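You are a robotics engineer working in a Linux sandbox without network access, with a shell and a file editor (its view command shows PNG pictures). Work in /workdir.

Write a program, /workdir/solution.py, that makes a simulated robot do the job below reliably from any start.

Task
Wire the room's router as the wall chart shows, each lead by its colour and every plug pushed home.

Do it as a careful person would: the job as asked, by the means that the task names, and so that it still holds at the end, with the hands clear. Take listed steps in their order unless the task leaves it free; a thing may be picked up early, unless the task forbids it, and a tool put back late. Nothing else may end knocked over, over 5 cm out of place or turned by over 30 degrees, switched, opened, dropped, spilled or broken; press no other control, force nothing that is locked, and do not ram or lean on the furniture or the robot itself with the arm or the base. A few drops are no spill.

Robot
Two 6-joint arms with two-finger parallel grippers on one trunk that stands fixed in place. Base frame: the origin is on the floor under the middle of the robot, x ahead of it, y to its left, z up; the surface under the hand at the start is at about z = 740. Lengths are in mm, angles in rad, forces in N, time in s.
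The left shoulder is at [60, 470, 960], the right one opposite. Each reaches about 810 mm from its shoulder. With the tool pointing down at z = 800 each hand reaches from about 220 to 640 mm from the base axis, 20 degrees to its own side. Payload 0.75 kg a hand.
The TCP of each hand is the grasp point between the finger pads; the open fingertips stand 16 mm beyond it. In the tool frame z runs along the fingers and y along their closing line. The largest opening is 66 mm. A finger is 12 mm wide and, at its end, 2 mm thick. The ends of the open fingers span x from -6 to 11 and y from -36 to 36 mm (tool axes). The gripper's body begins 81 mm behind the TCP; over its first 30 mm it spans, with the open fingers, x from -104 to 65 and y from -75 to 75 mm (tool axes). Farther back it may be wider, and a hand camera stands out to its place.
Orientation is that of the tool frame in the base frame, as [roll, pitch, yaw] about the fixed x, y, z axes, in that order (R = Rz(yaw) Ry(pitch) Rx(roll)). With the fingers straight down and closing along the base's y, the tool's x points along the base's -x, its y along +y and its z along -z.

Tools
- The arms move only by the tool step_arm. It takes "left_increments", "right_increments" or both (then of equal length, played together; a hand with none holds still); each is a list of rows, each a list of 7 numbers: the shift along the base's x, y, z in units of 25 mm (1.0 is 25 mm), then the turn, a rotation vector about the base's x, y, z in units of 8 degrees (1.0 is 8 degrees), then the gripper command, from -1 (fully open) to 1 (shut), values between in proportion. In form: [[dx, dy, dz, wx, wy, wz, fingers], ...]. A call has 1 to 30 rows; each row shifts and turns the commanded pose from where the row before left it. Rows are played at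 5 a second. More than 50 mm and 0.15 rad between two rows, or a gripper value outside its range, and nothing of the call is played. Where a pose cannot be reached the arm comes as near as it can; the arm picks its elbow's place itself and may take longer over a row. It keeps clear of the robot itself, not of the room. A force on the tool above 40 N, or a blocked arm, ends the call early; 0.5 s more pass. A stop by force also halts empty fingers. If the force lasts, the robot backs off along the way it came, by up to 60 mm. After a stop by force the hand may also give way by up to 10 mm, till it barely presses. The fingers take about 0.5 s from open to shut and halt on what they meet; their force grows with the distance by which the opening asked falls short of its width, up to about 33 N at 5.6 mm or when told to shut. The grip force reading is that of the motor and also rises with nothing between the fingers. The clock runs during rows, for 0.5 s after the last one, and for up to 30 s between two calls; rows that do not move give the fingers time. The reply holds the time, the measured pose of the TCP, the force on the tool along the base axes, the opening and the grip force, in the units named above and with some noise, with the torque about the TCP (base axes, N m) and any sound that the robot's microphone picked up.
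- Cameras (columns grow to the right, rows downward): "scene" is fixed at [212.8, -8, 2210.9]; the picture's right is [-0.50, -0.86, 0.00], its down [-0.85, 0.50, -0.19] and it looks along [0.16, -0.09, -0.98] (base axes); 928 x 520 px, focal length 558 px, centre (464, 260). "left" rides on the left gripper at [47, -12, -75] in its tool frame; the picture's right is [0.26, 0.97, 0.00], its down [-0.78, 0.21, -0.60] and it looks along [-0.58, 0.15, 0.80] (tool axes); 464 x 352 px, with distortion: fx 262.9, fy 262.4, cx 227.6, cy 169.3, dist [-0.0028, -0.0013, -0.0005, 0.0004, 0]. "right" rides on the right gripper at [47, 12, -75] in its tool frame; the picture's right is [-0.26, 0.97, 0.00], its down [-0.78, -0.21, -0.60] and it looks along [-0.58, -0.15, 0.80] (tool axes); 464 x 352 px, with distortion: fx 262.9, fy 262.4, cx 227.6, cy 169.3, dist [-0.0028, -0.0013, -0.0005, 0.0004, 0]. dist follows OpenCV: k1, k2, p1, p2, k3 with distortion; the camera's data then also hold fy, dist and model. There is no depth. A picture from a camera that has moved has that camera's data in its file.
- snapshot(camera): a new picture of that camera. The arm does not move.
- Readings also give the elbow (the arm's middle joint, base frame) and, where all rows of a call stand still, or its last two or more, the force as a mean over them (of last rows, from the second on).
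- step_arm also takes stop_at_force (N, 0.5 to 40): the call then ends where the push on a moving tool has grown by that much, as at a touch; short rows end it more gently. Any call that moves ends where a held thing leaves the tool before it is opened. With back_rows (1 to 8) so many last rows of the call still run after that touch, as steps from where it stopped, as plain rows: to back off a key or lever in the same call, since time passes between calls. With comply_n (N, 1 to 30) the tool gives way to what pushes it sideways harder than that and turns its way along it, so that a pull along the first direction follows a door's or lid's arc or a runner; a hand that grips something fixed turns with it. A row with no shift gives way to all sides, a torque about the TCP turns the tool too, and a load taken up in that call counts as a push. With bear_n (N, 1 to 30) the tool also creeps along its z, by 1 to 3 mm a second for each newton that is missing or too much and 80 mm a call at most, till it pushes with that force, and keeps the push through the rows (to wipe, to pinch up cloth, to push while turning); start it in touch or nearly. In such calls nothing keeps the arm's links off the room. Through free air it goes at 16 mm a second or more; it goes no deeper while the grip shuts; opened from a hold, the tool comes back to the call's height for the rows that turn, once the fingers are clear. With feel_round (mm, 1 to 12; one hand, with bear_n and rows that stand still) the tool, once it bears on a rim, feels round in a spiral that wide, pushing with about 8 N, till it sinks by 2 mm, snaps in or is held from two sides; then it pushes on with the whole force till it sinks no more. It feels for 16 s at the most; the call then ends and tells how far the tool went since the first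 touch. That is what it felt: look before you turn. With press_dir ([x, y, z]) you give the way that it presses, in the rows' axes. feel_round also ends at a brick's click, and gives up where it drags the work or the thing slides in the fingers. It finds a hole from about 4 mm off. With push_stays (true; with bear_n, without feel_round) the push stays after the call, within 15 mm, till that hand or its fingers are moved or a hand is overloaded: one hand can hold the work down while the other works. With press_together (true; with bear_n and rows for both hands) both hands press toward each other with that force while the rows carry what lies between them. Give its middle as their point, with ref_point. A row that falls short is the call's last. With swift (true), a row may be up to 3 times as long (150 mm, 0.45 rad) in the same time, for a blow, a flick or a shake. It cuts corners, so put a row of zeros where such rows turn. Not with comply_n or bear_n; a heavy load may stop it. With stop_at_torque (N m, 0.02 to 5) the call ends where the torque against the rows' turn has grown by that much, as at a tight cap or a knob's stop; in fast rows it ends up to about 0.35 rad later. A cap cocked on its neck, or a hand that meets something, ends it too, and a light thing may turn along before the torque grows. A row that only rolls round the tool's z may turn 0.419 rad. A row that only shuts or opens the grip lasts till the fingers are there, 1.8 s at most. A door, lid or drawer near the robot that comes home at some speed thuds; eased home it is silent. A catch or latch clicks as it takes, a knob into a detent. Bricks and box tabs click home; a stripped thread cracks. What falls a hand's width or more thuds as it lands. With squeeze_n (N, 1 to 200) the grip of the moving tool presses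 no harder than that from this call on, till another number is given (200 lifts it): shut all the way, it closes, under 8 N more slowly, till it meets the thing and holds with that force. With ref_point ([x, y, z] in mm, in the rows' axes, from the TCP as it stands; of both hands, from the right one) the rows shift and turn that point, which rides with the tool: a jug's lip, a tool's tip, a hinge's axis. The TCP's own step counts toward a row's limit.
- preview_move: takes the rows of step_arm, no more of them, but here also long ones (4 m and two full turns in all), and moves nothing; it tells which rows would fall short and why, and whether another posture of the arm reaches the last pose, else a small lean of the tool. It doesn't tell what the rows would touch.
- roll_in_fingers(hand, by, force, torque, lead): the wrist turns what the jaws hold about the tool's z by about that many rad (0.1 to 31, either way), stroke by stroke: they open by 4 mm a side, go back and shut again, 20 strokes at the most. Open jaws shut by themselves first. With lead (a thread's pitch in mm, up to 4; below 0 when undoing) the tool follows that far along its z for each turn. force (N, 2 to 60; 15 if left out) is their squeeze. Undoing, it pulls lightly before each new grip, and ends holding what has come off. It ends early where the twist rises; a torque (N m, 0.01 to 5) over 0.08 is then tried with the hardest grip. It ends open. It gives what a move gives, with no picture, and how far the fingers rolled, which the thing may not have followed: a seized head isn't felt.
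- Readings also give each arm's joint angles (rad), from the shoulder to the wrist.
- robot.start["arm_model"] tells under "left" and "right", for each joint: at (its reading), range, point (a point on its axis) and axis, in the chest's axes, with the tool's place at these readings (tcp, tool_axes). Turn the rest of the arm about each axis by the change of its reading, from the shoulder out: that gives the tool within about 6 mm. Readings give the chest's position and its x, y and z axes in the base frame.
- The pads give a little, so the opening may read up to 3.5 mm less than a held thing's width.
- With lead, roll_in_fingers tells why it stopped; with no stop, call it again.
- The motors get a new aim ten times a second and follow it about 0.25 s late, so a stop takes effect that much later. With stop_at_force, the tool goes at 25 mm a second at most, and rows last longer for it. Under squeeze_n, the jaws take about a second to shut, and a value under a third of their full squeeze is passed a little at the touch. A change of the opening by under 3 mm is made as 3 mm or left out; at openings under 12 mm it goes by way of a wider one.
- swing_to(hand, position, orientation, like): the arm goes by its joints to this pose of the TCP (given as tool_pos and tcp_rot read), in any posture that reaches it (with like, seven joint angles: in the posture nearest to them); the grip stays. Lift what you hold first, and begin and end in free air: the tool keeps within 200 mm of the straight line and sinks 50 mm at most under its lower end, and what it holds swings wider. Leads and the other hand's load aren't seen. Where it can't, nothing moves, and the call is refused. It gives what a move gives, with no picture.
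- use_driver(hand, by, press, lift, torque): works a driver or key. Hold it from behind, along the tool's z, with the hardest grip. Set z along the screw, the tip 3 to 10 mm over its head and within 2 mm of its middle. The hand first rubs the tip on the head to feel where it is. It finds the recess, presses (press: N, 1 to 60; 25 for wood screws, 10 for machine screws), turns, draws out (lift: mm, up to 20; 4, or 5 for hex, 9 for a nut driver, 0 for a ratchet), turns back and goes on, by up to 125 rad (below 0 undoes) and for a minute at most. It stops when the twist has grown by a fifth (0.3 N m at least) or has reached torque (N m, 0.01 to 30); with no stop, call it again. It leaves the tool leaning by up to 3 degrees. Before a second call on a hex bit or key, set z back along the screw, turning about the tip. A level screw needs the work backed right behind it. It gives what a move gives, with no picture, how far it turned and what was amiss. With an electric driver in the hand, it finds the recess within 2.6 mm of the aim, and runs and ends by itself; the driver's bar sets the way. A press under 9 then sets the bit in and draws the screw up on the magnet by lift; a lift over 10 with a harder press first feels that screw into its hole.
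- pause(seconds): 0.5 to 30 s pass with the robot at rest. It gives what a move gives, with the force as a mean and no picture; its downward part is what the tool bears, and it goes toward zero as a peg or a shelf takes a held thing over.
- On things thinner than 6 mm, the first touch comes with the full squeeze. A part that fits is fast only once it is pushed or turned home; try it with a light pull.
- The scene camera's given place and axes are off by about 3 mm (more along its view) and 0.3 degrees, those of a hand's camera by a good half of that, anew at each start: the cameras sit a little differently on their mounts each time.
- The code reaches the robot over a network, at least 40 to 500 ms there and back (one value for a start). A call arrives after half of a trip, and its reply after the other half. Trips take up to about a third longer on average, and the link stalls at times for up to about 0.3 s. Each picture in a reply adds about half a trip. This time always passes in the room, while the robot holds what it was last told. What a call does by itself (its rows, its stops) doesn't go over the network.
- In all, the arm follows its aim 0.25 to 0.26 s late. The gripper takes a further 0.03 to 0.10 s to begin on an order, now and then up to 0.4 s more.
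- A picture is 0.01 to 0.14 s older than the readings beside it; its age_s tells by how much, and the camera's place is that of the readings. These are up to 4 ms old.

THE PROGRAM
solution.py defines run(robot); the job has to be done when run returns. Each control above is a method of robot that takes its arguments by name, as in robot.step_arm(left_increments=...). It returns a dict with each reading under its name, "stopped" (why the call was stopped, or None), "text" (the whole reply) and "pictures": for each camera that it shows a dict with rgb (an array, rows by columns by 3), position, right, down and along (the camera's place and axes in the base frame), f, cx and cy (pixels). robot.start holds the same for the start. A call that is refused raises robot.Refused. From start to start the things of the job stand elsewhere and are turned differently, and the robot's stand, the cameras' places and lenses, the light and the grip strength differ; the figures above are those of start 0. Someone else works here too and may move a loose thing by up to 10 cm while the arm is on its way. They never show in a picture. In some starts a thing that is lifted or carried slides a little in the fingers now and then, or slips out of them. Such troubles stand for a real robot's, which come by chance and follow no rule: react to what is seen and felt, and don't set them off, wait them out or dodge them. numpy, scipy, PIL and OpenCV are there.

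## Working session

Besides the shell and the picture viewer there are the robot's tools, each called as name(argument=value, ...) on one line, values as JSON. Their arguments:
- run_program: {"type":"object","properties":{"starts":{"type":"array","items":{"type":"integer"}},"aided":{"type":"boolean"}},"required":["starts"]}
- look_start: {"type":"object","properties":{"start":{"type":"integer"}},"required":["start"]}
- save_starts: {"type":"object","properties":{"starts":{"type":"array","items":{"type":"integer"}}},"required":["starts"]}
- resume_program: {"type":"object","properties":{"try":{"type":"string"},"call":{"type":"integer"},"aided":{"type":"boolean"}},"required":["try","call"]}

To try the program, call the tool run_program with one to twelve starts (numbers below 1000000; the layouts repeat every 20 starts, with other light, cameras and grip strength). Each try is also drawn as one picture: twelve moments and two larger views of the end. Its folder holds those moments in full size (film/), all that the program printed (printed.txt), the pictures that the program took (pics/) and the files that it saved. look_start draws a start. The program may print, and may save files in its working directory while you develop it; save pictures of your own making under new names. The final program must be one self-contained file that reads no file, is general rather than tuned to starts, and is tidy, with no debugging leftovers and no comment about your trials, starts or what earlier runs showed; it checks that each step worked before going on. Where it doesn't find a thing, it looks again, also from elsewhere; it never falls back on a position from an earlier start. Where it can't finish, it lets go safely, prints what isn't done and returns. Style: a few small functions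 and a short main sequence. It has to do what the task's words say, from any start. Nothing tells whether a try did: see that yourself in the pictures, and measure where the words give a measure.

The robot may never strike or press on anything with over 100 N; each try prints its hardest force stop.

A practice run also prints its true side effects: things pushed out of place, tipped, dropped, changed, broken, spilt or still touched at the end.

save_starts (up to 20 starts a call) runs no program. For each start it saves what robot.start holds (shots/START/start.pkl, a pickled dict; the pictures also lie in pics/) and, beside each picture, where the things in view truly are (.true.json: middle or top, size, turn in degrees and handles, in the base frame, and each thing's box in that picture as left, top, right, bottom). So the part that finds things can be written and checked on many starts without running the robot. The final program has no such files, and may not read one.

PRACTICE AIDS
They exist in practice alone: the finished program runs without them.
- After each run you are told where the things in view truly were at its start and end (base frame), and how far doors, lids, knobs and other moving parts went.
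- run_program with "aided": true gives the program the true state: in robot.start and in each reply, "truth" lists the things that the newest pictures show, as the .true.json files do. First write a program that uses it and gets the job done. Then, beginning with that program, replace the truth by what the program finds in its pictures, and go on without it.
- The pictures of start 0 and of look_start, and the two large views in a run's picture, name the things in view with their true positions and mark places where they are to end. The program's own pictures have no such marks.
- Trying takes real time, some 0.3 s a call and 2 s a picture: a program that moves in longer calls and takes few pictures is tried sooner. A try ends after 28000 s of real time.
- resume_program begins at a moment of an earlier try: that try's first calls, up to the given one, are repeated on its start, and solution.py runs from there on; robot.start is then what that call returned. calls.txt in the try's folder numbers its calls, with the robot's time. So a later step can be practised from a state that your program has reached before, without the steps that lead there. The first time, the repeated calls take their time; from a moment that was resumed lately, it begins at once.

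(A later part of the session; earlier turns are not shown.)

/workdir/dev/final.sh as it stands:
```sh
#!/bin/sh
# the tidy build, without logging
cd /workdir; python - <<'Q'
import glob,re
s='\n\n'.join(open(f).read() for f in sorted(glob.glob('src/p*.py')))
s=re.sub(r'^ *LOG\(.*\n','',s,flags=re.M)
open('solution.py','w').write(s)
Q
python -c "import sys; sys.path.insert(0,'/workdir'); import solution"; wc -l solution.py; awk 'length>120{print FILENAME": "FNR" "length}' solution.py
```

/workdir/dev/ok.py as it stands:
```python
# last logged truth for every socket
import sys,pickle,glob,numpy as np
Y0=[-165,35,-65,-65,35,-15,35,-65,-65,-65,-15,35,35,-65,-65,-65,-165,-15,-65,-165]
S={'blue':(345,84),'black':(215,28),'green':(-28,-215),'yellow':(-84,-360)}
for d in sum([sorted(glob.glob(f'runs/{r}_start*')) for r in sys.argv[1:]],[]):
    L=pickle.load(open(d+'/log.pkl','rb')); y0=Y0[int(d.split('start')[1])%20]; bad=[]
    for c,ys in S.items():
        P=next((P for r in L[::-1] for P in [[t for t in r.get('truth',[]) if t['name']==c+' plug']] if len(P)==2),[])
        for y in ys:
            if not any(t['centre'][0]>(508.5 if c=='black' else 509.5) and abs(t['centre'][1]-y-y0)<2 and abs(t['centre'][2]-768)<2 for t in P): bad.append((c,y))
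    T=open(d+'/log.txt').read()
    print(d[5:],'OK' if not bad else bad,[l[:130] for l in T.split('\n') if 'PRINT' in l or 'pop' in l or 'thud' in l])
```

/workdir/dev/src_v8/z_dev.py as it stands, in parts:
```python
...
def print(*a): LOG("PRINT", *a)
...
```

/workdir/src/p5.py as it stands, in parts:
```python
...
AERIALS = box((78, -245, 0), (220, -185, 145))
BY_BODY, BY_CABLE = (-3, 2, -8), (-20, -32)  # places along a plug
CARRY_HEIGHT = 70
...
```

run_program(starts=[2007,2018,2008,2019,2000,2014,2016,2017,2027,2038,2009,2013], aided=true)

```text
start 2007: the program ran to its end; ended at 1387 s after 791 calls; force stops 0; side effects: none; picture: runs/028_start2007/film.png
truly, at the start (base frame, mm): blue lead middle [295.0, -171.0, 743.0]; blue plug middle [407.0, -92.0, 747.0], turned -81.0 degrees; blue plug middle [426.0, -210.0, 747.0], turned -81.0 degrees; black lead middle [311.0, 43.0, 744.0]; black plug middle [418.0, 119.0, 747.0], turned -84.0 degrees; black plug middle [444.0, 1.0, 747.0], turned -83.0 degrees; green lead middle [266.0, 156.0, 743.0]; green plug middle [403.0, 167.0, 747.0], turned -112.0 degrees; green plug middle [356.0, 52.0, 747.0], turned -111.0 degrees; yellow lead middle [359.0, -446.0, 743.0]; yellow plug middle [454.0, -347.0, 747.0], turned -70.0 degrees; yellow plug middle [495.0, -459.0, 747.0], turned -70.0 degrees
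truly, at the end (base frame, mm): blue lead middle [402.0, 149.0, 754.0]; blue plug middle [512.0, 280.0, 768.0], turned -90.0 degrees; blue plug middle [512.0, 19.0, 768.0], turned -90.0 degrees; black lead middle [393.0, 57.0, 752.0]; black plug middle [510.0, 150.0, 768.0], turned -90.0 degrees; black plug middle [510.0, -37.0, 768.0], turned -90.0 degrees; green lead middle [392.0, -186.0, 753.0]; green plug middle [511.0, -93.0, 768.0], turned -90.0 degrees; green plug middle [511.0, -280.0, 768.0], turned -90.0 degrees; yellow lead middle [405.0, -287.0, 752.0]; yellow plug middle [511.0, -149.0, 768.0], turned -90.0 degrees; yellow plug middle [511.0, -425.0, 768.0], turned -90.0 degrees
snaps 8 pokes 8 plans 18 prints 0 exc 0 calls 791

start 2018: the program ran to its end; ended at 1311 s after 707 calls; force stops 0; side effects: none; picture: runs/028_start2018/film.png
truly, at the start (base frame, mm): blue lead middle [278.0, -218.0, 744.0]; blue plug middle [399.0, -141.0, 747.0], turned -79.0 degrees; blue plug middle [401.0, -261.0, 747.0], turned -81.0 degrees; black lead middle [287.0, -14.0, 743.0]; black plug middle [398.0, 65.0, 747.0], turned -81.0 degrees; black plug middle [417.0, -54.0, 747.0], turned -81.0 degrees; green lead middle [302.0, 239.0, 743.0]; green plug middle [438.0, 258.0, 747.0], turned -108.0 degrees; green plug middle [401.0, 144.0, 747.0], turned -108.0 degrees; yellow lead middle [277.0, -348.0, 744.0]; yellow plug middle [402.0, -338.0, 747.0], turned -120.0 degrees; yellow plug middle [373.0, -465.0, 747.0], turned -117.0 degrees
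truly, at the end (base frame, mm): blue lead middle [402.0, 148.0, 754.0]; blue plug middle [512.0, 280.0, 768.0], turned -90.0 degrees; blue plug middle [511.0, 19.0, 768.0], turned -90.0 degrees; black lead middle [393.0, 59.0, 752.0]; black plug middle [510.0, 150.0, 768.0], turned -90.0 degrees; black plug middle [510.0, -37.0, 768.0], turned -90.0 degrees; green lead middle [392.0, -189.0, 752.0]; green plug middle [511.0, -93.0, 768.0], turned -90.0 degrees; green plug middle [511.0, -280.0, 768.0], turned -90.0 degrees; yellow lead middle [405.0, -286.0, 752.0]; yellow plug middle [511.0, -149.0, 768.0], turned -90.0 degrees; yellow plug middle [511.0, -425.0, 768.0], turned -90.0 degrees
snaps 8 pokes 9 plans 17 prints 0 exc 0 calls 707

start 2008: the program ran to its end; ended at 1262 s after 644 calls; force stops 0; side effects: none; picture: runs/028_start2008/film.png
truly, at the start (base frame, mm): blue lead middle [352.0, -252.0, 743.0]; blue plug middle [442.0, -148.0, 747.0], turned -67.0 degrees; blue plug middle [489.0, -259.0, 747.0], turned -67.0 degrees; black lead middle [254.0, -23.0, 743.0]; black plug middle [353.0, 68.0, 747.0], turned -74.0 degrees; black plug middle [387.0, -47.0, 747.0], turned -74.0 degrees; green lead middle [312.0, 206.0, 743.0]; green plug middle [385.0, 322.0, 747.0], turned -58.0 degrees; green plug middle [449.0, 221.0, 747.0], turned -58.0 degrees; yellow lead middle [263.0, -412.0, 743.0]; yellow plug middle [377.0, -334.0, 747.0], turned -81.0 degrees; yellow plug middle [395.0, -452.0, 747.0], turned -81.0 degrees
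truly, at the end (base frame, mm): blue lead middle [402.0, 148.0, 755.0]; blue plug middle [512.0, 280.0, 768.0], turned -90.0 degrees; blue plug middle [512.0, 19.0, 768.0], turned -90.0 degrees; black lead middle [393.0, 58.0, 752.0]; black plug middle [510.0, 150.0, 768.0], turned -90.0 degrees; green lead middle [392.0, -185.0, 753.0]; green plug middle [511.0, -93.0, 768.0], turned -90.0 degrees; green plug middle [511.0, -280.0, 768.0], turned -90.0 degrees; yellow lead middle [405.0, -287.0, 752.0]; yellow plug middle [511.0, -149.0, 768.0], turned -90.0 degrees; yellow plug middle [511.0, -425.0, 768.0], turned -90.0 degrees
snaps 8 pokes 8 plans 15 prints 0 exc 0 calls 644

start 2019: the program ran to its end; ended at 981 s after 583 calls; force stops 0; side effects: none; picture: runs/028_start2019/film.png
truly, at the start (base frame, mm): blue lead middle [332.0, -289.0, 743.0]; blue plug middle [450.0, -218.0, 747.0], turned -85.0 degrees; blue plug middle [461.0, -337.0, 747.0], turned -85.0 degrees; black lead middle [344.0, -30.0, 743.0]; black plug middle [480.0, -18.0, 747.0], turned -111.0 degrees; black plug middle [436.0, -130.0, 747.0], turned -111.0 degrees; green lead middle [374.0, 284.0, 742.0]; green plug middle [509.0, 259.0, 747.0], turned -127.0 degrees; green plug middle [437.0, 162.0, 747.0], turned -127.0 degrees; yellow lead middle [333.0, -499.0, 743.0]; yellow plug middle [411.0, -386.0, 747.0], turned -60.0 degrees; yellow plug middle [470.0, -490.0, 747.0], turned -60.0 degrees
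truly, at the end (base frame, mm): blue lead middle [402.0, 48.0, 754.0]; blue plug middle [512.0, 180.0, 768.0], turned -90.0 degrees; blue plug middle [511.0, -81.0, 768.0], turned -90.0 degrees; black lead middle [393.0, -41.0, 752.0]; black plug middle [510.0, 50.0, 768.0], turned -90.0 degrees; black plug middle [510.0, -137.0, 768.0], turned -91.0 degrees; green lead middle [392.0, -285.0, 753.0]; green plug middle [511.0, -193.0, 768.0], turned -90.0 degrees; green plug middle [511.0, -380.0, 768.0], turned -90.0 degrees; yellow lead middle [405.0, -386.0, 752.0]; yellow plug middle [511.0, -249.0, 768.0], turned -90.0 degrees; yellow plug middle [511.0, -525.0, 768.0], turned -90.0 degrees
snaps 8 pokes 9 plans 12 prints 0 exc 0 calls 583

start 2000: the program ran to its end; ended at 1210 s after 627 calls; force stops 0; side effects: none; picture: runs/028_start2000/film.png
truly, at the start (base frame, mm): blue lead middle [310.0, -274.0, 744.0]; blue plug middle [447.0, -223.0, 747.0], turned -88.0 degrees; blue plug middle [419.0, -339.0, 747.0], turned -92.0 degrees; black lead middle [329.0, -70.0, 743.0]; black plug middle [457.0, -27.0, 747.0], turned -98.0 degrees; black plug middle [441.0, -146.0, 747.0], turned -98.0 degrees; green lead middle [362.0, 180.0, 743.0]; green plug middle [492.0, 225.0, 747.0], turned -97.0 degrees; green plug middle [478.0, 106.0, 747.0], turned -97.0 degrees; yellow lead middle [282.0, -398.0, 744.0]; yellow plug middle [405.0, -387.0, 747.0], turned -116.0 degrees; yellow plug middle [388.0, -503.0, 747.0], turned -115.0 degrees
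truly, at the end (base frame, mm): blue lead middle [402.0, 48.0, 754.0]; blue plug middle [512.0, 180.0, 768.0], turned -90.0 degrees; blue plug middle [512.0, -81.0, 768.0], turned -90.0 degrees; black lead middle [393.0, -43.0, 752.0]; black plug middle [510.0, 50.0, 768.0], turned -90.0 degrees; black plug middle [510.0, -137.0, 768.0], turned -90.0 degrees; green lead middle [393.0, -285.0, 752.0]; green plug middle [512.0, -193.0, 768.0], turned -90.0 degrees; green plug middle [512.0, -380.0, 768.0], turned -90.0 degrees; yellow lead middle [405.0, -386.0, 752.0]; yellow plug middle [511.0, -249.0, 768.0], turned -90.0 degrees; yellow plug middle [511.0, -525.0, 768.0], turned -90.0 degrees
snaps 8 pokes 8 plans 14 prints 0 exc 0 calls 627

start 2014: the program ran to its end; ended at 1171 s after 673 calls; force stops 0; side effects: none; picture: runs/028_start2014/film.png
truly, at the start (base frame, mm): blue lead middle [347.0, -228.0, 743.0]; blue plug middle [437.0, -123.0, 747.0], turned -67.0 degrees; blue plug middle [484.0, -234.0, 747.0], turned -67.0 degrees; black lead middle [273.0, 56.0, 743.0]; black plug middle [404.0, 88.0, 747.0], turned -102.0 degrees; black plug middle [379.0, -29.0, 747.0], turned -102.0 degrees; green lead middle [346.0, 73.0, 744.0]; green plug middle [431.0, 180.0, 747.0], turned -65.0 degrees; green plug middle [484.0, 72.0, 747.0], turned -64.0 degrees; yellow lead middle [298.0, -405.0, 743.0]; yellow plug middle [399.0, -312.0, 747.0], turned -73.0 degrees; yellow plug middle [434.0, -426.0, 747.0], turned -73.0 degrees
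truly, at the end (base frame, mm): blue lead middle [402.0, 148.0, 754.0]; blue plug middle [512.0, 280.0, 768.0], turned -90.0 degrees; blue plug middle [511.0, 19.0, 768.0], turned -90.0 degrees; black lead middle [393.0, 57.0, 752.0]; black plug middle [510.0, 150.0, 768.0], turned -90.0 degrees; black plug middle [510.0, -37.0, 768.0], turned -90.0 degrees; green lead middle [392.0, -185.0, 753.0]; green plug middle [511.0, -93.0, 768.0], turned -90.0 degrees; green plug middle [511.0, -280.0, 768.0], turned -90.0 degrees; yellow lead middle [405.0, -287.0, 752.0]; yellow plug middle [511.0, -149.0, 768.0], turned -90.0 degrees; yellow plug middle [511.0, -425.0, 768.0], turned -90.0 degrees
snaps 8 pokes 10 plans 15 prints 0 exc 0 calls 673

start 2016: the program ran to its end; ended at 1170 s after 659 calls; force stops 0; side effects: none; picture: runs/028_start2016/film.png
truly, at the start (base frame, mm): blue lead middle [304.0, -274.0, 743.0]; blue plug middle [388.0, -165.0, 747.0], turned -63.0 degrees; blue plug middle [442.0, -272.0, 747.0], turned -63.0 degrees; black lead middle [390.0, 6.0, 743.0]; black plug middle [524.0, -14.0, 747.0], turned -124.0 degrees; black plug middle [457.0, -114.0, 747.0], turned -126.0 degrees; green lead middle [309.0, -16.0, 744.0]; green plug middle [387.0, 99.0, 747.0], turned -58.0 degrees; green plug middle [442.0, -1.0, 747.0], turned -58.0 degrees; yellow lead middle [320.0, -454.0, 743.0]; yellow plug middle [447.0, -403.0, 747.0], turned -94.0 degrees; yellow plug middle [438.0, -523.0, 747.0], turned -94.0 degrees
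truly, at the end (base frame, mm): blue lead middle [402.0, 48.0, 754.0]; blue plug middle [512.0, 180.0, 768.0], turned -90.0 degrees; blue plug middle [511.0, -81.0, 768.0], turned -90.0 degrees; black lead middle [393.0, -44.0, 751.0]; black plug middle [510.0, 50.0, 768.0], turned -90.0 degrees; black plug middle [510.0, -137.0, 768.0], turned -90.0 degrees; green lead middle [393.0, -285.0, 753.0]; green plug middle [512.0, -193.0, 768.0], turned -90.0 degrees; green plug middle [512.0, -380.0, 768.0], turned -90.0 degrees; yellow lead middle [405.0, -386.0, 752.0]; yellow plug middle [512.0, -249.0, 768.0], turned -90.0 degrees; yellow plug middle [512.0, -525.0, 768.0], turned -90.0 degrees
snaps 8 pokes 10 plans 15 prints 0 exc 0 calls 659

start 2017: the program ran to its end; ended at 1334 s after 731 calls; force stops 0; side effects: none; picture: runs/028_start2017/film.png
truly, at the start (base frame, mm): blue lead middle [336.0, -28.0, 745.0]; blue plug middle [468.0, -42.0, 747.0], turned -120.0 degrees; blue plug middle [408.0, -146.0, 747.0], turned -120.0 degrees; black lead middle [285.0, 114.0, 743.0]; black plug middle [420.0, 127.0, 747.0], turned -110.0 degrees; black plug middle [378.0, 15.0, 747.0], turned -110.0 degrees; green lead middle [299.0, 380.0, 743.0]; green plug middle [435.0, 399.0, 747.0], turned -108.0 degrees; green plug middle [398.0, 285.0, 747.0], turned -108.0 degrees; yellow lead middle [350.0, -157.0, 743.0]; yellow plug middle [486.0, -176.0, 747.0], turned -124.0 degrees; yellow plug middle [420.0, -276.0, 747.0], turned -124.0 degrees
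truly, at the end (base frame, mm): blue lead middle [403.0, 201.0, 755.0]; blue plug middle [512.0, 69.0, 768.0], turned -90.0 degrees; black lead middle [393.0, 107.0, 752.0]; black plug middle [510.0, 200.0, 768.0], turned -90.0 degrees; black plug middle [510.0, 13.0, 768.0], turned -90.0 degrees; green lead middle [392.0, -135.0, 752.0]; green plug middle [511.0, -43.0, 768.0], turned -90.0 degrees; green plug middle [511.0, -230.0, 768.0], turned -90.0 degrees; yellow lead middle [405.0, -237.0, 752.0]; yellow plug middle [511.0, -99.0, 768.0], turned -90.0 degrees; yellow plug middle [511.0, -375.0, 768.0], turned -90.0 degrees
snaps 8 pokes 8 plans 17 prints 1 exc 0 calls 731

start 2027: the program ran to its end; ended at 1521 s after 716 calls; force stops 0; side effects: none; picture: runs/028_start2027/film.png
truly, at the start (base frame, mm): blue lead middle [295.0, -170.0, 743.0]; blue plug middle [407.0, -92.0, 747.0], turned -81.0 degrees; blue plug middle [427.0, -210.0, 747.0], turned -81.0 degrees; black lead middle [311.0, 43.0, 744.0]; black plug middle [418.0, 119.0, 747.0], turned -84.0 degrees; black plug middle [444.0, 1.0, 747.0], turned -83.0 degrees; green lead middle [266.0, 157.0, 743.0]; green plug middle [403.0, 167.0, 747.0], turned -112.0 degrees; green plug middle [356.0, 52.0, 747.0], turned -111.0 degrees; yellow lead middle [359.0, -446.0, 743.0]; yellow plug middle [454.0, -347.0, 747.0], turned -70.0 degrees; yellow plug middle [496.0, -459.0, 747.0], turned -70.0 degrees
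truly, at the end (base frame, mm): blue lead middle [402.0, 148.0, 754.0]; blue plug middle [512.0, 280.0, 768.0], turned -90.0 degrees; blue plug middle [511.0, 19.0, 768.0], turned -90.0 degrees; black lead middle [393.0, 59.0, 751.0]; black plug middle [510.0, 150.0, 768.0], turned -90.0 degrees; black plug middle [510.0, -37.0, 767.0], turned -90.0 degrees; green lead middle [393.0, -189.0, 753.0]; green plug middle [512.0, -93.0, 768.0], turned -90.0 degrees; green plug middle [512.0, -280.0, 768.0], turned -90.0 degrees; yellow lead middle [405.0, -286.0, 752.0]; yellow plug middle [512.0, -149.0, 768.0], turned -90.0 degrees; yellow plug middle [512.0, -425.0, 768.0], turned -90.0 degrees
snaps 8 pokes 8 plans 17 prints 0 exc 0 calls 716

start 2038: the program ran to its end; ended at 1192 s after 692 calls; force stops 0; side effects: none; picture: runs/028_start2038/film.png
truly, at the start (base frame, mm): blue lead middle [278.0, -218.0, 744.0]; blue plug middle [399.0, -141.0, 747.0], turned -79.0 degrees; blue plug middle [401.0, -261.0, 747.0], turned -81.0 degrees; black lead middle [287.0, -14.0, 743.0]; black plug middle [398.0, 65.0, 747.0], turned -81.0 degrees; black plug middle [417.0, -54.0, 747.0], turned -81.0 degrees; green lead middle [302.0, 239.0, 743.0]; green plug middle [438.0, 258.0, 747.0], turned -108.0 degrees; green plug middle [401.0, 144.0, 747.0], turned -108.0 degrees; yellow lead middle [277.0, -348.0, 744.0]; yellow plug middle [402.0, -338.0, 747.0], turned -120.0 degrees; yellow plug middle [373.0, -465.0, 747.0], turned -117.0 degrees
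truly, at the end (base frame, mm): blue lead middle [402.0, 148.0, 754.0]; blue plug middle [512.0, 280.0, 768.0], turned -90.0 degrees; blue plug middle [512.0, 19.0, 768.0], turned -90.0 degrees; black lead middle [392.0, 58.0, 751.0]; black plug middle [510.0, 150.0, 768.0], turned -90.0 degrees; green lead middle [392.0, -189.0, 752.0]; green plug middle [511.0, -93.0, 768.0], turned -90.0 degrees; green plug middle [511.0, -280.0, 768.0], turned -90.0 degrees; yellow lead middle [405.0, -286.0, 752.0]; yellow plug middle [511.0, -149.0, 768.0], turned -90.0 degrees; yellow plug middle [511.0, -425.0, 768.0], turned -90.0 degrees
snaps 8 pokes 8 plans 17 prints 0 exc 0 calls 692

start 2009: the program ran to its end; ended at 1366 s after 657 calls; force stops 0; side effects: none; picture: runs/028_start2009/film.png
truly, at the start (base frame, mm): blue lead middle [295.0, -191.0, 744.0]; blue plug middle [384.0, -87.0, 747.0], turned -66.0 degrees; blue plug middle [433.0, -197.0, 747.0], turned -67.0 degrees; black lead middle [345.0, -24.0, 743.0]; black plug middle [411.0, 92.0, 747.0], turned -54.0 degrees; black plug middle [481.0, -5.0, 747.0], turned -54.0 degrees; green lead middle [285.0, 279.0, 743.0]; green plug middle [421.0, 266.0, 747.0], turned -121.0 degrees; green plug middle [359.0, 163.0, 747.0], turned -121.0 degrees; yellow lead middle [380.0, -219.0, 743.0]; yellow plug middle [515.0, -196.0, 747.0], turned -106.0 degrees; yellow plug middle [482.0, -312.0, 747.0], turned -106.0 degrees
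truly, at the end (base frame, mm): blue lead middle [402.0, 149.0, 755.0]; blue plug middle [512.0, 280.0, 768.0], turned -90.0 degrees; blue plug middle [511.0, 19.0, 768.0], turned -90.0 degrees; black lead middle [392.0, 60.0, 751.0]; black plug middle [510.0, 150.0, 768.0], turned -89.0 degrees; green lead middle [393.0, -185.0, 753.0]; green plug middle [512.0, -93.0, 768.0], turned -90.0 degrees; green plug middle [512.0, -280.0, 768.0], turned -90.0 degrees; yellow lead middle [405.0, -287.0, 752.0]; yellow plug middle [512.0, -149.0, 768.0], turned -90.0 degrees; yellow plug middle [512.0, -425.0, 768.0], turned -90.0 degrees
snaps 8 pokes 9 plans 15 prints 0 exc 0 calls 657

start 2013: the program ran to its end; ended at 1096 s after 642 calls; force stops 0; side effects: none; picture: runs/028_start2013/film.png
truly, at the start (base frame, mm): blue lead middle [371.0, -211.0, 744.0]; blue plug middle [462.0, -102.0, 747.0], turned -62.0 degrees; blue plug middle [505.0, -215.0, 747.0], turned -66.0 degrees; black lead middle [323.0, 1.0, 743.0]; black plug middle [442.0, 66.0, 747.0], turned -88.0 degrees; black plug middle [447.0, -54.0, 747.0], turned -88.0 degrees; green lead middle [356.0, 289.0, 743.0]; green plug middle [483.0, 342.0, 747.0], turned -93.0 degrees; green plug middle [476.0, 222.0, 747.0], turned -93.0 degrees; yellow lead middle [292.0, -195.0, 743.0]; yellow plug middle [423.0, -204.0, 747.0], turned -123.0 degrees; yellow plug middle [377.0, -307.0, 747.0], turned -116.0 degrees
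truly, at the end (base frame, mm): blue lead middle [402.0, 148.0, 754.0]; blue plug middle [512.0, 280.0, 768.0], turned -90.0 degrees; blue plug middle [512.0, 19.0, 768.0], turned -90.0 degrees; black lead middle [393.0, 58.0, 752.0]; black plug middle [510.0, 150.0, 768.0], turned -90.0 degrees; black plug middle [510.0, -37.0, 768.0], turned -90.0 degrees; green lead middle [392.0, -189.0, 752.0]; green plug middle [511.0, -93.0, 768.0], turned -90.0 degrees; green plug middle [511.0, -280.0, 768.0], turned -90.0 degrees; yellow lead middle [405.0, -287.0, 752.0]; yellow plug middle [511.0, -149.0, 768.0], turned -90.0 degrees; yellow plug middle [511.0, -425.0, 768.0], turned -90.0 degrees
snaps 8 pokes 10 plans 14 prints 0 exc 0 calls 642
```

```bash
cd /workdir; python dev/ok.py 028; python dev/depth.py 028 2>&1 | tail -30; grep -h -B12 -A6 PRINT runs/028_start2017/log.txt | cut -c1-220; cp -r src dev/src_v9
```

```text
028_start2000 OK []
028_start2007 OK []
028_start2008 OK []
028_start2009 OK []
028_start2013 OK []
028_start2014 OK []
028_start2016 OK []
028_start2017 OK ['[255 483] PRINT the fingers are 14.8 mm apart, so the blue plug is not between them']
028_start2018 OK []
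028_start2019 OK []
028_start2027 OK []
028_start2038 OK []
(False, 0) [(-1.0, 5), (0.0, 46), (1.0, 21)]
(False, 1) [(0.0, 15), (1.0, 57)]
(False, 2) [(0.0, 29), (1.0, 43)]
(False, 3) [(0.0, 36), (1.0, 36)]
(False, 4) [(0.0, 36), (1.0, 36)]
(False, 5) [(0.0, 40), (1.0, 32)]
(True, 0) [(-1.0, 5), (0.0, 19)]
(True, 1) [(0.0, 24)]
(True, 2) [(0.0, 24)]
(True, 3) [(0.0, 24)]
(True, 4) [(0.0, 24)]
(True, 5) [(0.0, 24)]
[229 439]    push 25 [13.6  0.2 -0.8] [-4.1  4.4  2.4]
[229 439] pushed 21 [13.6  0.2 -0.8] [-4.1  4.4  2.4] ['heard: snap']
[235 448] seat router DC 20 [1.3 1.6 0. ] 3 0.5
[235 448] WALK blue
[235 448] seen blue 0 []
[243 461] seen blue 3 [(([-91., -72.]), -8, 0.9), (([ -96., -182.]), -14, 0.89)]
[248 470] PLAN blue left [-90.7 -71.6] -8 -20 35 [-15.9   0.   26.5]
[250 475] watch [ 1. -0.  0.] 1.5 0.78 0.9
[251 477]    down 26 [1.9 0.9 0.8] [-4.   9.8  2.4]
[252 478]    down 12 [ 1.1 -1.9 -0.6] [ 1.1 -1.3  1. ]
[253 480]    down 4 [1.1 0.2 0.9] [-3.5  8.9  1.8]
[254 481]    down 0 [-1.1  0.4 -1. ] [-4.7  8.4  1.4]
[255 483] PRINT the fingers are 14.8 mm apart, so the blue plug is not between them
[261 494] seen blue 0 []
[266 502] seen blue 2 [(([ -96., -181.]), -12, 0.9)]
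[283 524] seen blue 8 [(([ -96., -181.]), -12, 0.9), (([-90., -72.]), -8, 0.89)]
[283 524] PLAN blue left [-90.4 -71.7] -8 -20 35 [-15.9   0.   26.5]
[286 534] watch [1.2 0.  0. ] 1.5 0.77 0.89
[287 536]    down 26 [ 1.7 -1.1  2.6] [-4.3  9.1  2. ]
```

```bash
cd /workdir; python - <<'P'
import glob,re,collections
c=collections.Counter()
for f in sorted(glob.glob('runs/02[0-8]_start*/log.txt')):
    L=open(f).read().split('\n')
    for i,l in enumerate(L):
        m=re.search(r'PLAN (\w+) (\w+) \[.*?\] (\S+) (\S+) (\S+) ',l)
        if m and float(m[4])<-14:
            nxt=next((x for x in L[i+1:i+14] if 'took' in x or 'PRINT' in x),'')
            print(f[5:18],m[1],m[4],m[5],nxt[:100])
P
```

```text
020_start30/l blue -32 40 [189 326] took 2.7 [-24.9  -0.   34.7]
021_start1006 green -32 25 [535 888] took 3.2 [-27.8   0.   27.6]
021_start1010 blue -32 40 [177 326] took 2.9 [-21.6   0.   36.3]
022_start1012 blue -20 35 [210 364] took 5.5 [-16.3   0.   26.5]
022_start1017 blue -20 40 [256 485] PRINT the fingers are 14.8 mm apart, so the blue plug is not between them
023_start1010 blue -32 40 [182 341] took 2.6 [-21.6  -0.   36.4]
023_start1012 blue -20 40 [213 373] took 6.7 [-15.9  -0.   26. ]
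027_start2000 black -20 20 [226 444] PRINT the fingers are 12.2 mm apart, so the black plug is not between them
027_start2000 yellow -20 10 [480 898] took 6.8 [-17.8  -0.   15.9]
027_start2000 green -20 20 [675 1257] took 6.8 [-18.7   0.   17.7]
027_start2007 black -20 20 [194 353] took 7.0 [-18.8  -0.   18.8]
027_start2007 black -20 20 [461 836] took 7.0 [-18.3  -0.   20.4]
027_start2007 blue -20 20 [626 1119] PRINT the fingers are 14.8 mm apart, so the blue plug is not between them
027_start2007 yellow -20 20 [873 1515] took 7.2 [-17.1  -0.   20.3]
027_start2007 green -20 30 [1179 2033] took 4.3 [-11.   -0.   27.9]
027_start2007 green -20 20 [1474 2511] PRINT the fingers are 14.8 mm apart, so the green plug is not between them
027_start2007 blue -32 20 [1823 3091] took 3.0 [-27.5  -0.   25.7]
027_start2008 black -20 20 [181 362] took 6.9 [-17.5  -0.   19.1]
027_start2008 blue -20 20 [371 713] PRINT the fingers are 14.7 mm apart, so the blue plug is not between them
027_start2008 green -20 20 [617 1154] took 6.6 [-17.2   0.   19.3]
027_start2008 blue -20 20 [823 1543] took 6.6 [-19.4   0.   19. ]
027_start2016 green -20 20 [120 203] took 6.7 [-18.4  -0.   19.1]
027_start2016 blue -20 20 [352 606] took 6.7 [-17.9  -0.   18.6]
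027_start2016 green -20 20 [601 1031] PRINT the fingers are 10.8 mm apart, so the green plug is not between them
027_start2016 blue -32 35 [818 1399] took 3.0 [-25.4   0.   31.8]
027_start2019 black -20 20 [181 305] took 7.2 [-16.2  -0.   19.7]
027_start2019 yellow -20 10 [422 694] took 6.1 [-16.7   0.   14.2]
027_start2019 green -20 20 [622 1023] took 3.8 [-14.5   0.   18.7]
027_start2038 green -20 15 [149 241] PRINT the fingers are 14.9 mm apart, so the green plug is not between them
027_start2038 blue -20 20 [371 611] PRINT the fingers are 14.9 mm apart, so the blue plug is not between them
027_start2038 yellow -20 5 [553 906] PRINT the fingers are 13.9 mm apart, so the yellow plug is not between them
027_start2038 green -20 20 [744 1214] PRINT the fingers are 0.0 mm apart, so the green plug is not between them
028_start2017 blue -20 35 [255 483] PRINT the fingers are 14.8 mm apart, so the blue plug is not between them
028_start2017 blue -20 35 [291 542] took 7.3 [-16.    0.   26.4]
```

```bash
cd /workdir; sed -i 's/BY_BODY, BY_CABLE = (-3, 2, -8), (-20, -32)/BY_BODY, BY_CABLE = (-3, 2, -8), (-23, -32)/' src/p5.py; sh dev/final.sh; grep -n "LOG\|z_dev\|open(" solution.py; python -m pyflakes solution.py 2>&1 | head; diff dev/final_v1.py solution.py; cp solution.py dev/final_v2.py
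```

```text
1292 solution.py
python3.13: No module named pyflakes
8c8
< from itertools import combinations
---
> from itertools import combinations, product
11a12
> from scipy.interpolate import interp1d
389a391,398
> def vividness(view, colour):
>     """How far a bright colour stands above the others in each pixel; it is low wherever the picture is dark."""
>     red, green, blue = (view.rgb / view.calibration.white).astype(np.float32).transpose(2, 0, 1)
>     excess = {"blue": blue - np.maximum(red, green), "green": green - np.maximum(red, blue),
>               "yellow": np.minimum(red, green) - blue}
>     return np.maximum(excess[colour], 0)
> 
> 
460c469
<         if not any(k.colour == plug.colour and distance(k.place, plug.place) < 20 for k in kept):
---
>         if not any(same(other, plug) for other in kept):
464a474,478
> def same(a, b):
>     """Whether two sightings are of one plug."""
>     return a.colour == b.colour and distance(a.place, b.place) < 20
> 
> 
590a605
> BY_BODY, BY_CABLE = (-3, 2, -8), (-23, -32)  # places along a plug
640c655
<     slices = [(16.5 - h, -4 - 0.16 * h, 7 + 0.25 * h, opening / 2 + 2 + 0.45 * h) for h in range(0, 51, 10)]
---
>     slices = [(16.5 - h, -4 - 0.28 * h, 7 + 0.25 * h, opening / 2 + 2 + 0.45 * h) for h in range(0, 51, 10)]
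840a856,859
>     def misses(self, plug):
>         """How often a plug was reached for in vain at this place."""
>         return sum(same(other, plug) for other in self.missed)
> 
842,844c861,866
<         """The score of a sighting, less some if it points away from the devices or was reached for in vain."""
<         misses = sum(other.colour == plug.colour and distance(other.place, plug.place) < 15 for other in self.missed)
<         return plug.score - 0.06 * (misses + (abs(plug.heading) > 100))
---
>         """The score of a sighting, less some if it points away from the devices or could not be taken."""
>         return plug.score - 0.06 * (self.misses(plug) + (abs(plug.heading) > 100))
> 
>     def holds(self, plug):
>         """Where to take a plug, by choice and at need: by its body, but by its cable after every two misses."""
>         return (BY_CABLE, BY_BODY) if self.misses(plug) % 3 == 2 else (BY_BODY, BY_CABLE)
889c911
<         self.unseen = (seen < 0.5).astype(np.float32)
---
>         self.views, self.unseen = views, (seen < 0.5).astype(np.float32)
915c937
<         """How much of a cable shows at its thinnest near a point of its course, as a share of its usual width."""
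---
>         """The share of a cable's colour that is left at the deepest gap near a point of its course."""
918,922c940,951
<         near = np.s_[max(index - 9, 0):index + 10]
<         across = np.cross(Z, np.gradient(course, axis=0))[near]
<         strip = course[near, None] + np.arange(-3, 3.1, 0.5)[:, None] * across[:, None]
<         widths = on_table(self.maps[colour], strip).sum(axis=1)
<         return widths.min() / max(np.median(widths), 1)
---
>         steps = np.clip(index + np.arange(-10, 10.1, 0.25), 0, len(course) - 1)
>         line, way = interp1d(range(len(course)), [course, np.gradient(course, axis=0)], axis=1)(steps)
>         across = np.cross(Z, way) / np.linalg.norm(way, axis=1, keepdims=True)
>         strip = line[:, None] + np.arange(-5, 5.1, 0.5)[:, None] * across[:, None]
>         shares = []
>         for view in self.views:
>             visible = table_pixels(view)
>             if view.sample(visible, strip)[20:-20].min() > 0.99:
>                 profile = view.sample(vividness(view, colour) * visible, strip).max(axis=1) + 0.01
>                 rim = np.minimum(np.maximum.accumulate(profile), np.maximum.accumulate(profile[::-1])[::-1])
>                 shares.append((profile / rim).min())
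>         return np.median(shares or 0.5)
942d970
< BY_BODY, BY_CABLE = (-3, 2, -8), (-20, -32)  # places along a plug
949,950c977,979
<     """How badly the lead would be stretched, or crossed, with this end at the spot; 100 is too much."""
<     return 1.6 * max(distance(spot, end.anchor) - SPAN, 0) + 4 * max(50 - end.side * (spot[1] - end.anchor[1]), 0)
---
>     """How badly the lead would be stretched, bunched or crossed with this end at the spot; 100 is too much."""
>     apart, aside = distance(spot, end.anchor), end.side * (spot[1] - end.anchor[1])
>     return 1.6 * max(apart - SPAN, 0) + 10 * max(44 - apart, 0) + 4 * max(50 - aside, 0)
967c996
<         if end.goal == end.socket.y and strain(end, home) == 0:
---
>         if end.goal == end.socket.y and strain(end, home) == 0 and place.holds(end.plug)[0] == BY_BODY:
991,992c1020,1023
<     able = {(end.side, arm): grasps(arm, end.plug, clutter, BY_BODY) or grasps(arm, end.plug, clutter, BY_CABLE)
<             for end in ends for arm in place.arms.values()}
---
>     able = {}
>     for end, arm in product(ends, place.arms.values()):
>         by_choice, at_need = (grasps(arm, end.plug, clutter, alongs) for alongs in place.holds(end.plug))
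>         able[end.side, arm] = by_choice or at_need
1085c1116
<     place.missed.pop()
---
>     place.missed = [other for other in place.missed if not same(other, plug)]
1222c1253
<     repeat(8, untangle, place, crossing + left + right)
---
>     repeat(12, untangle, place, crossing + left + right)
1225c1256
<         repeat(4, untangle, place, crossing + left + right)
---
>         repeat(8, untangle, place, crossing + left + right)
```

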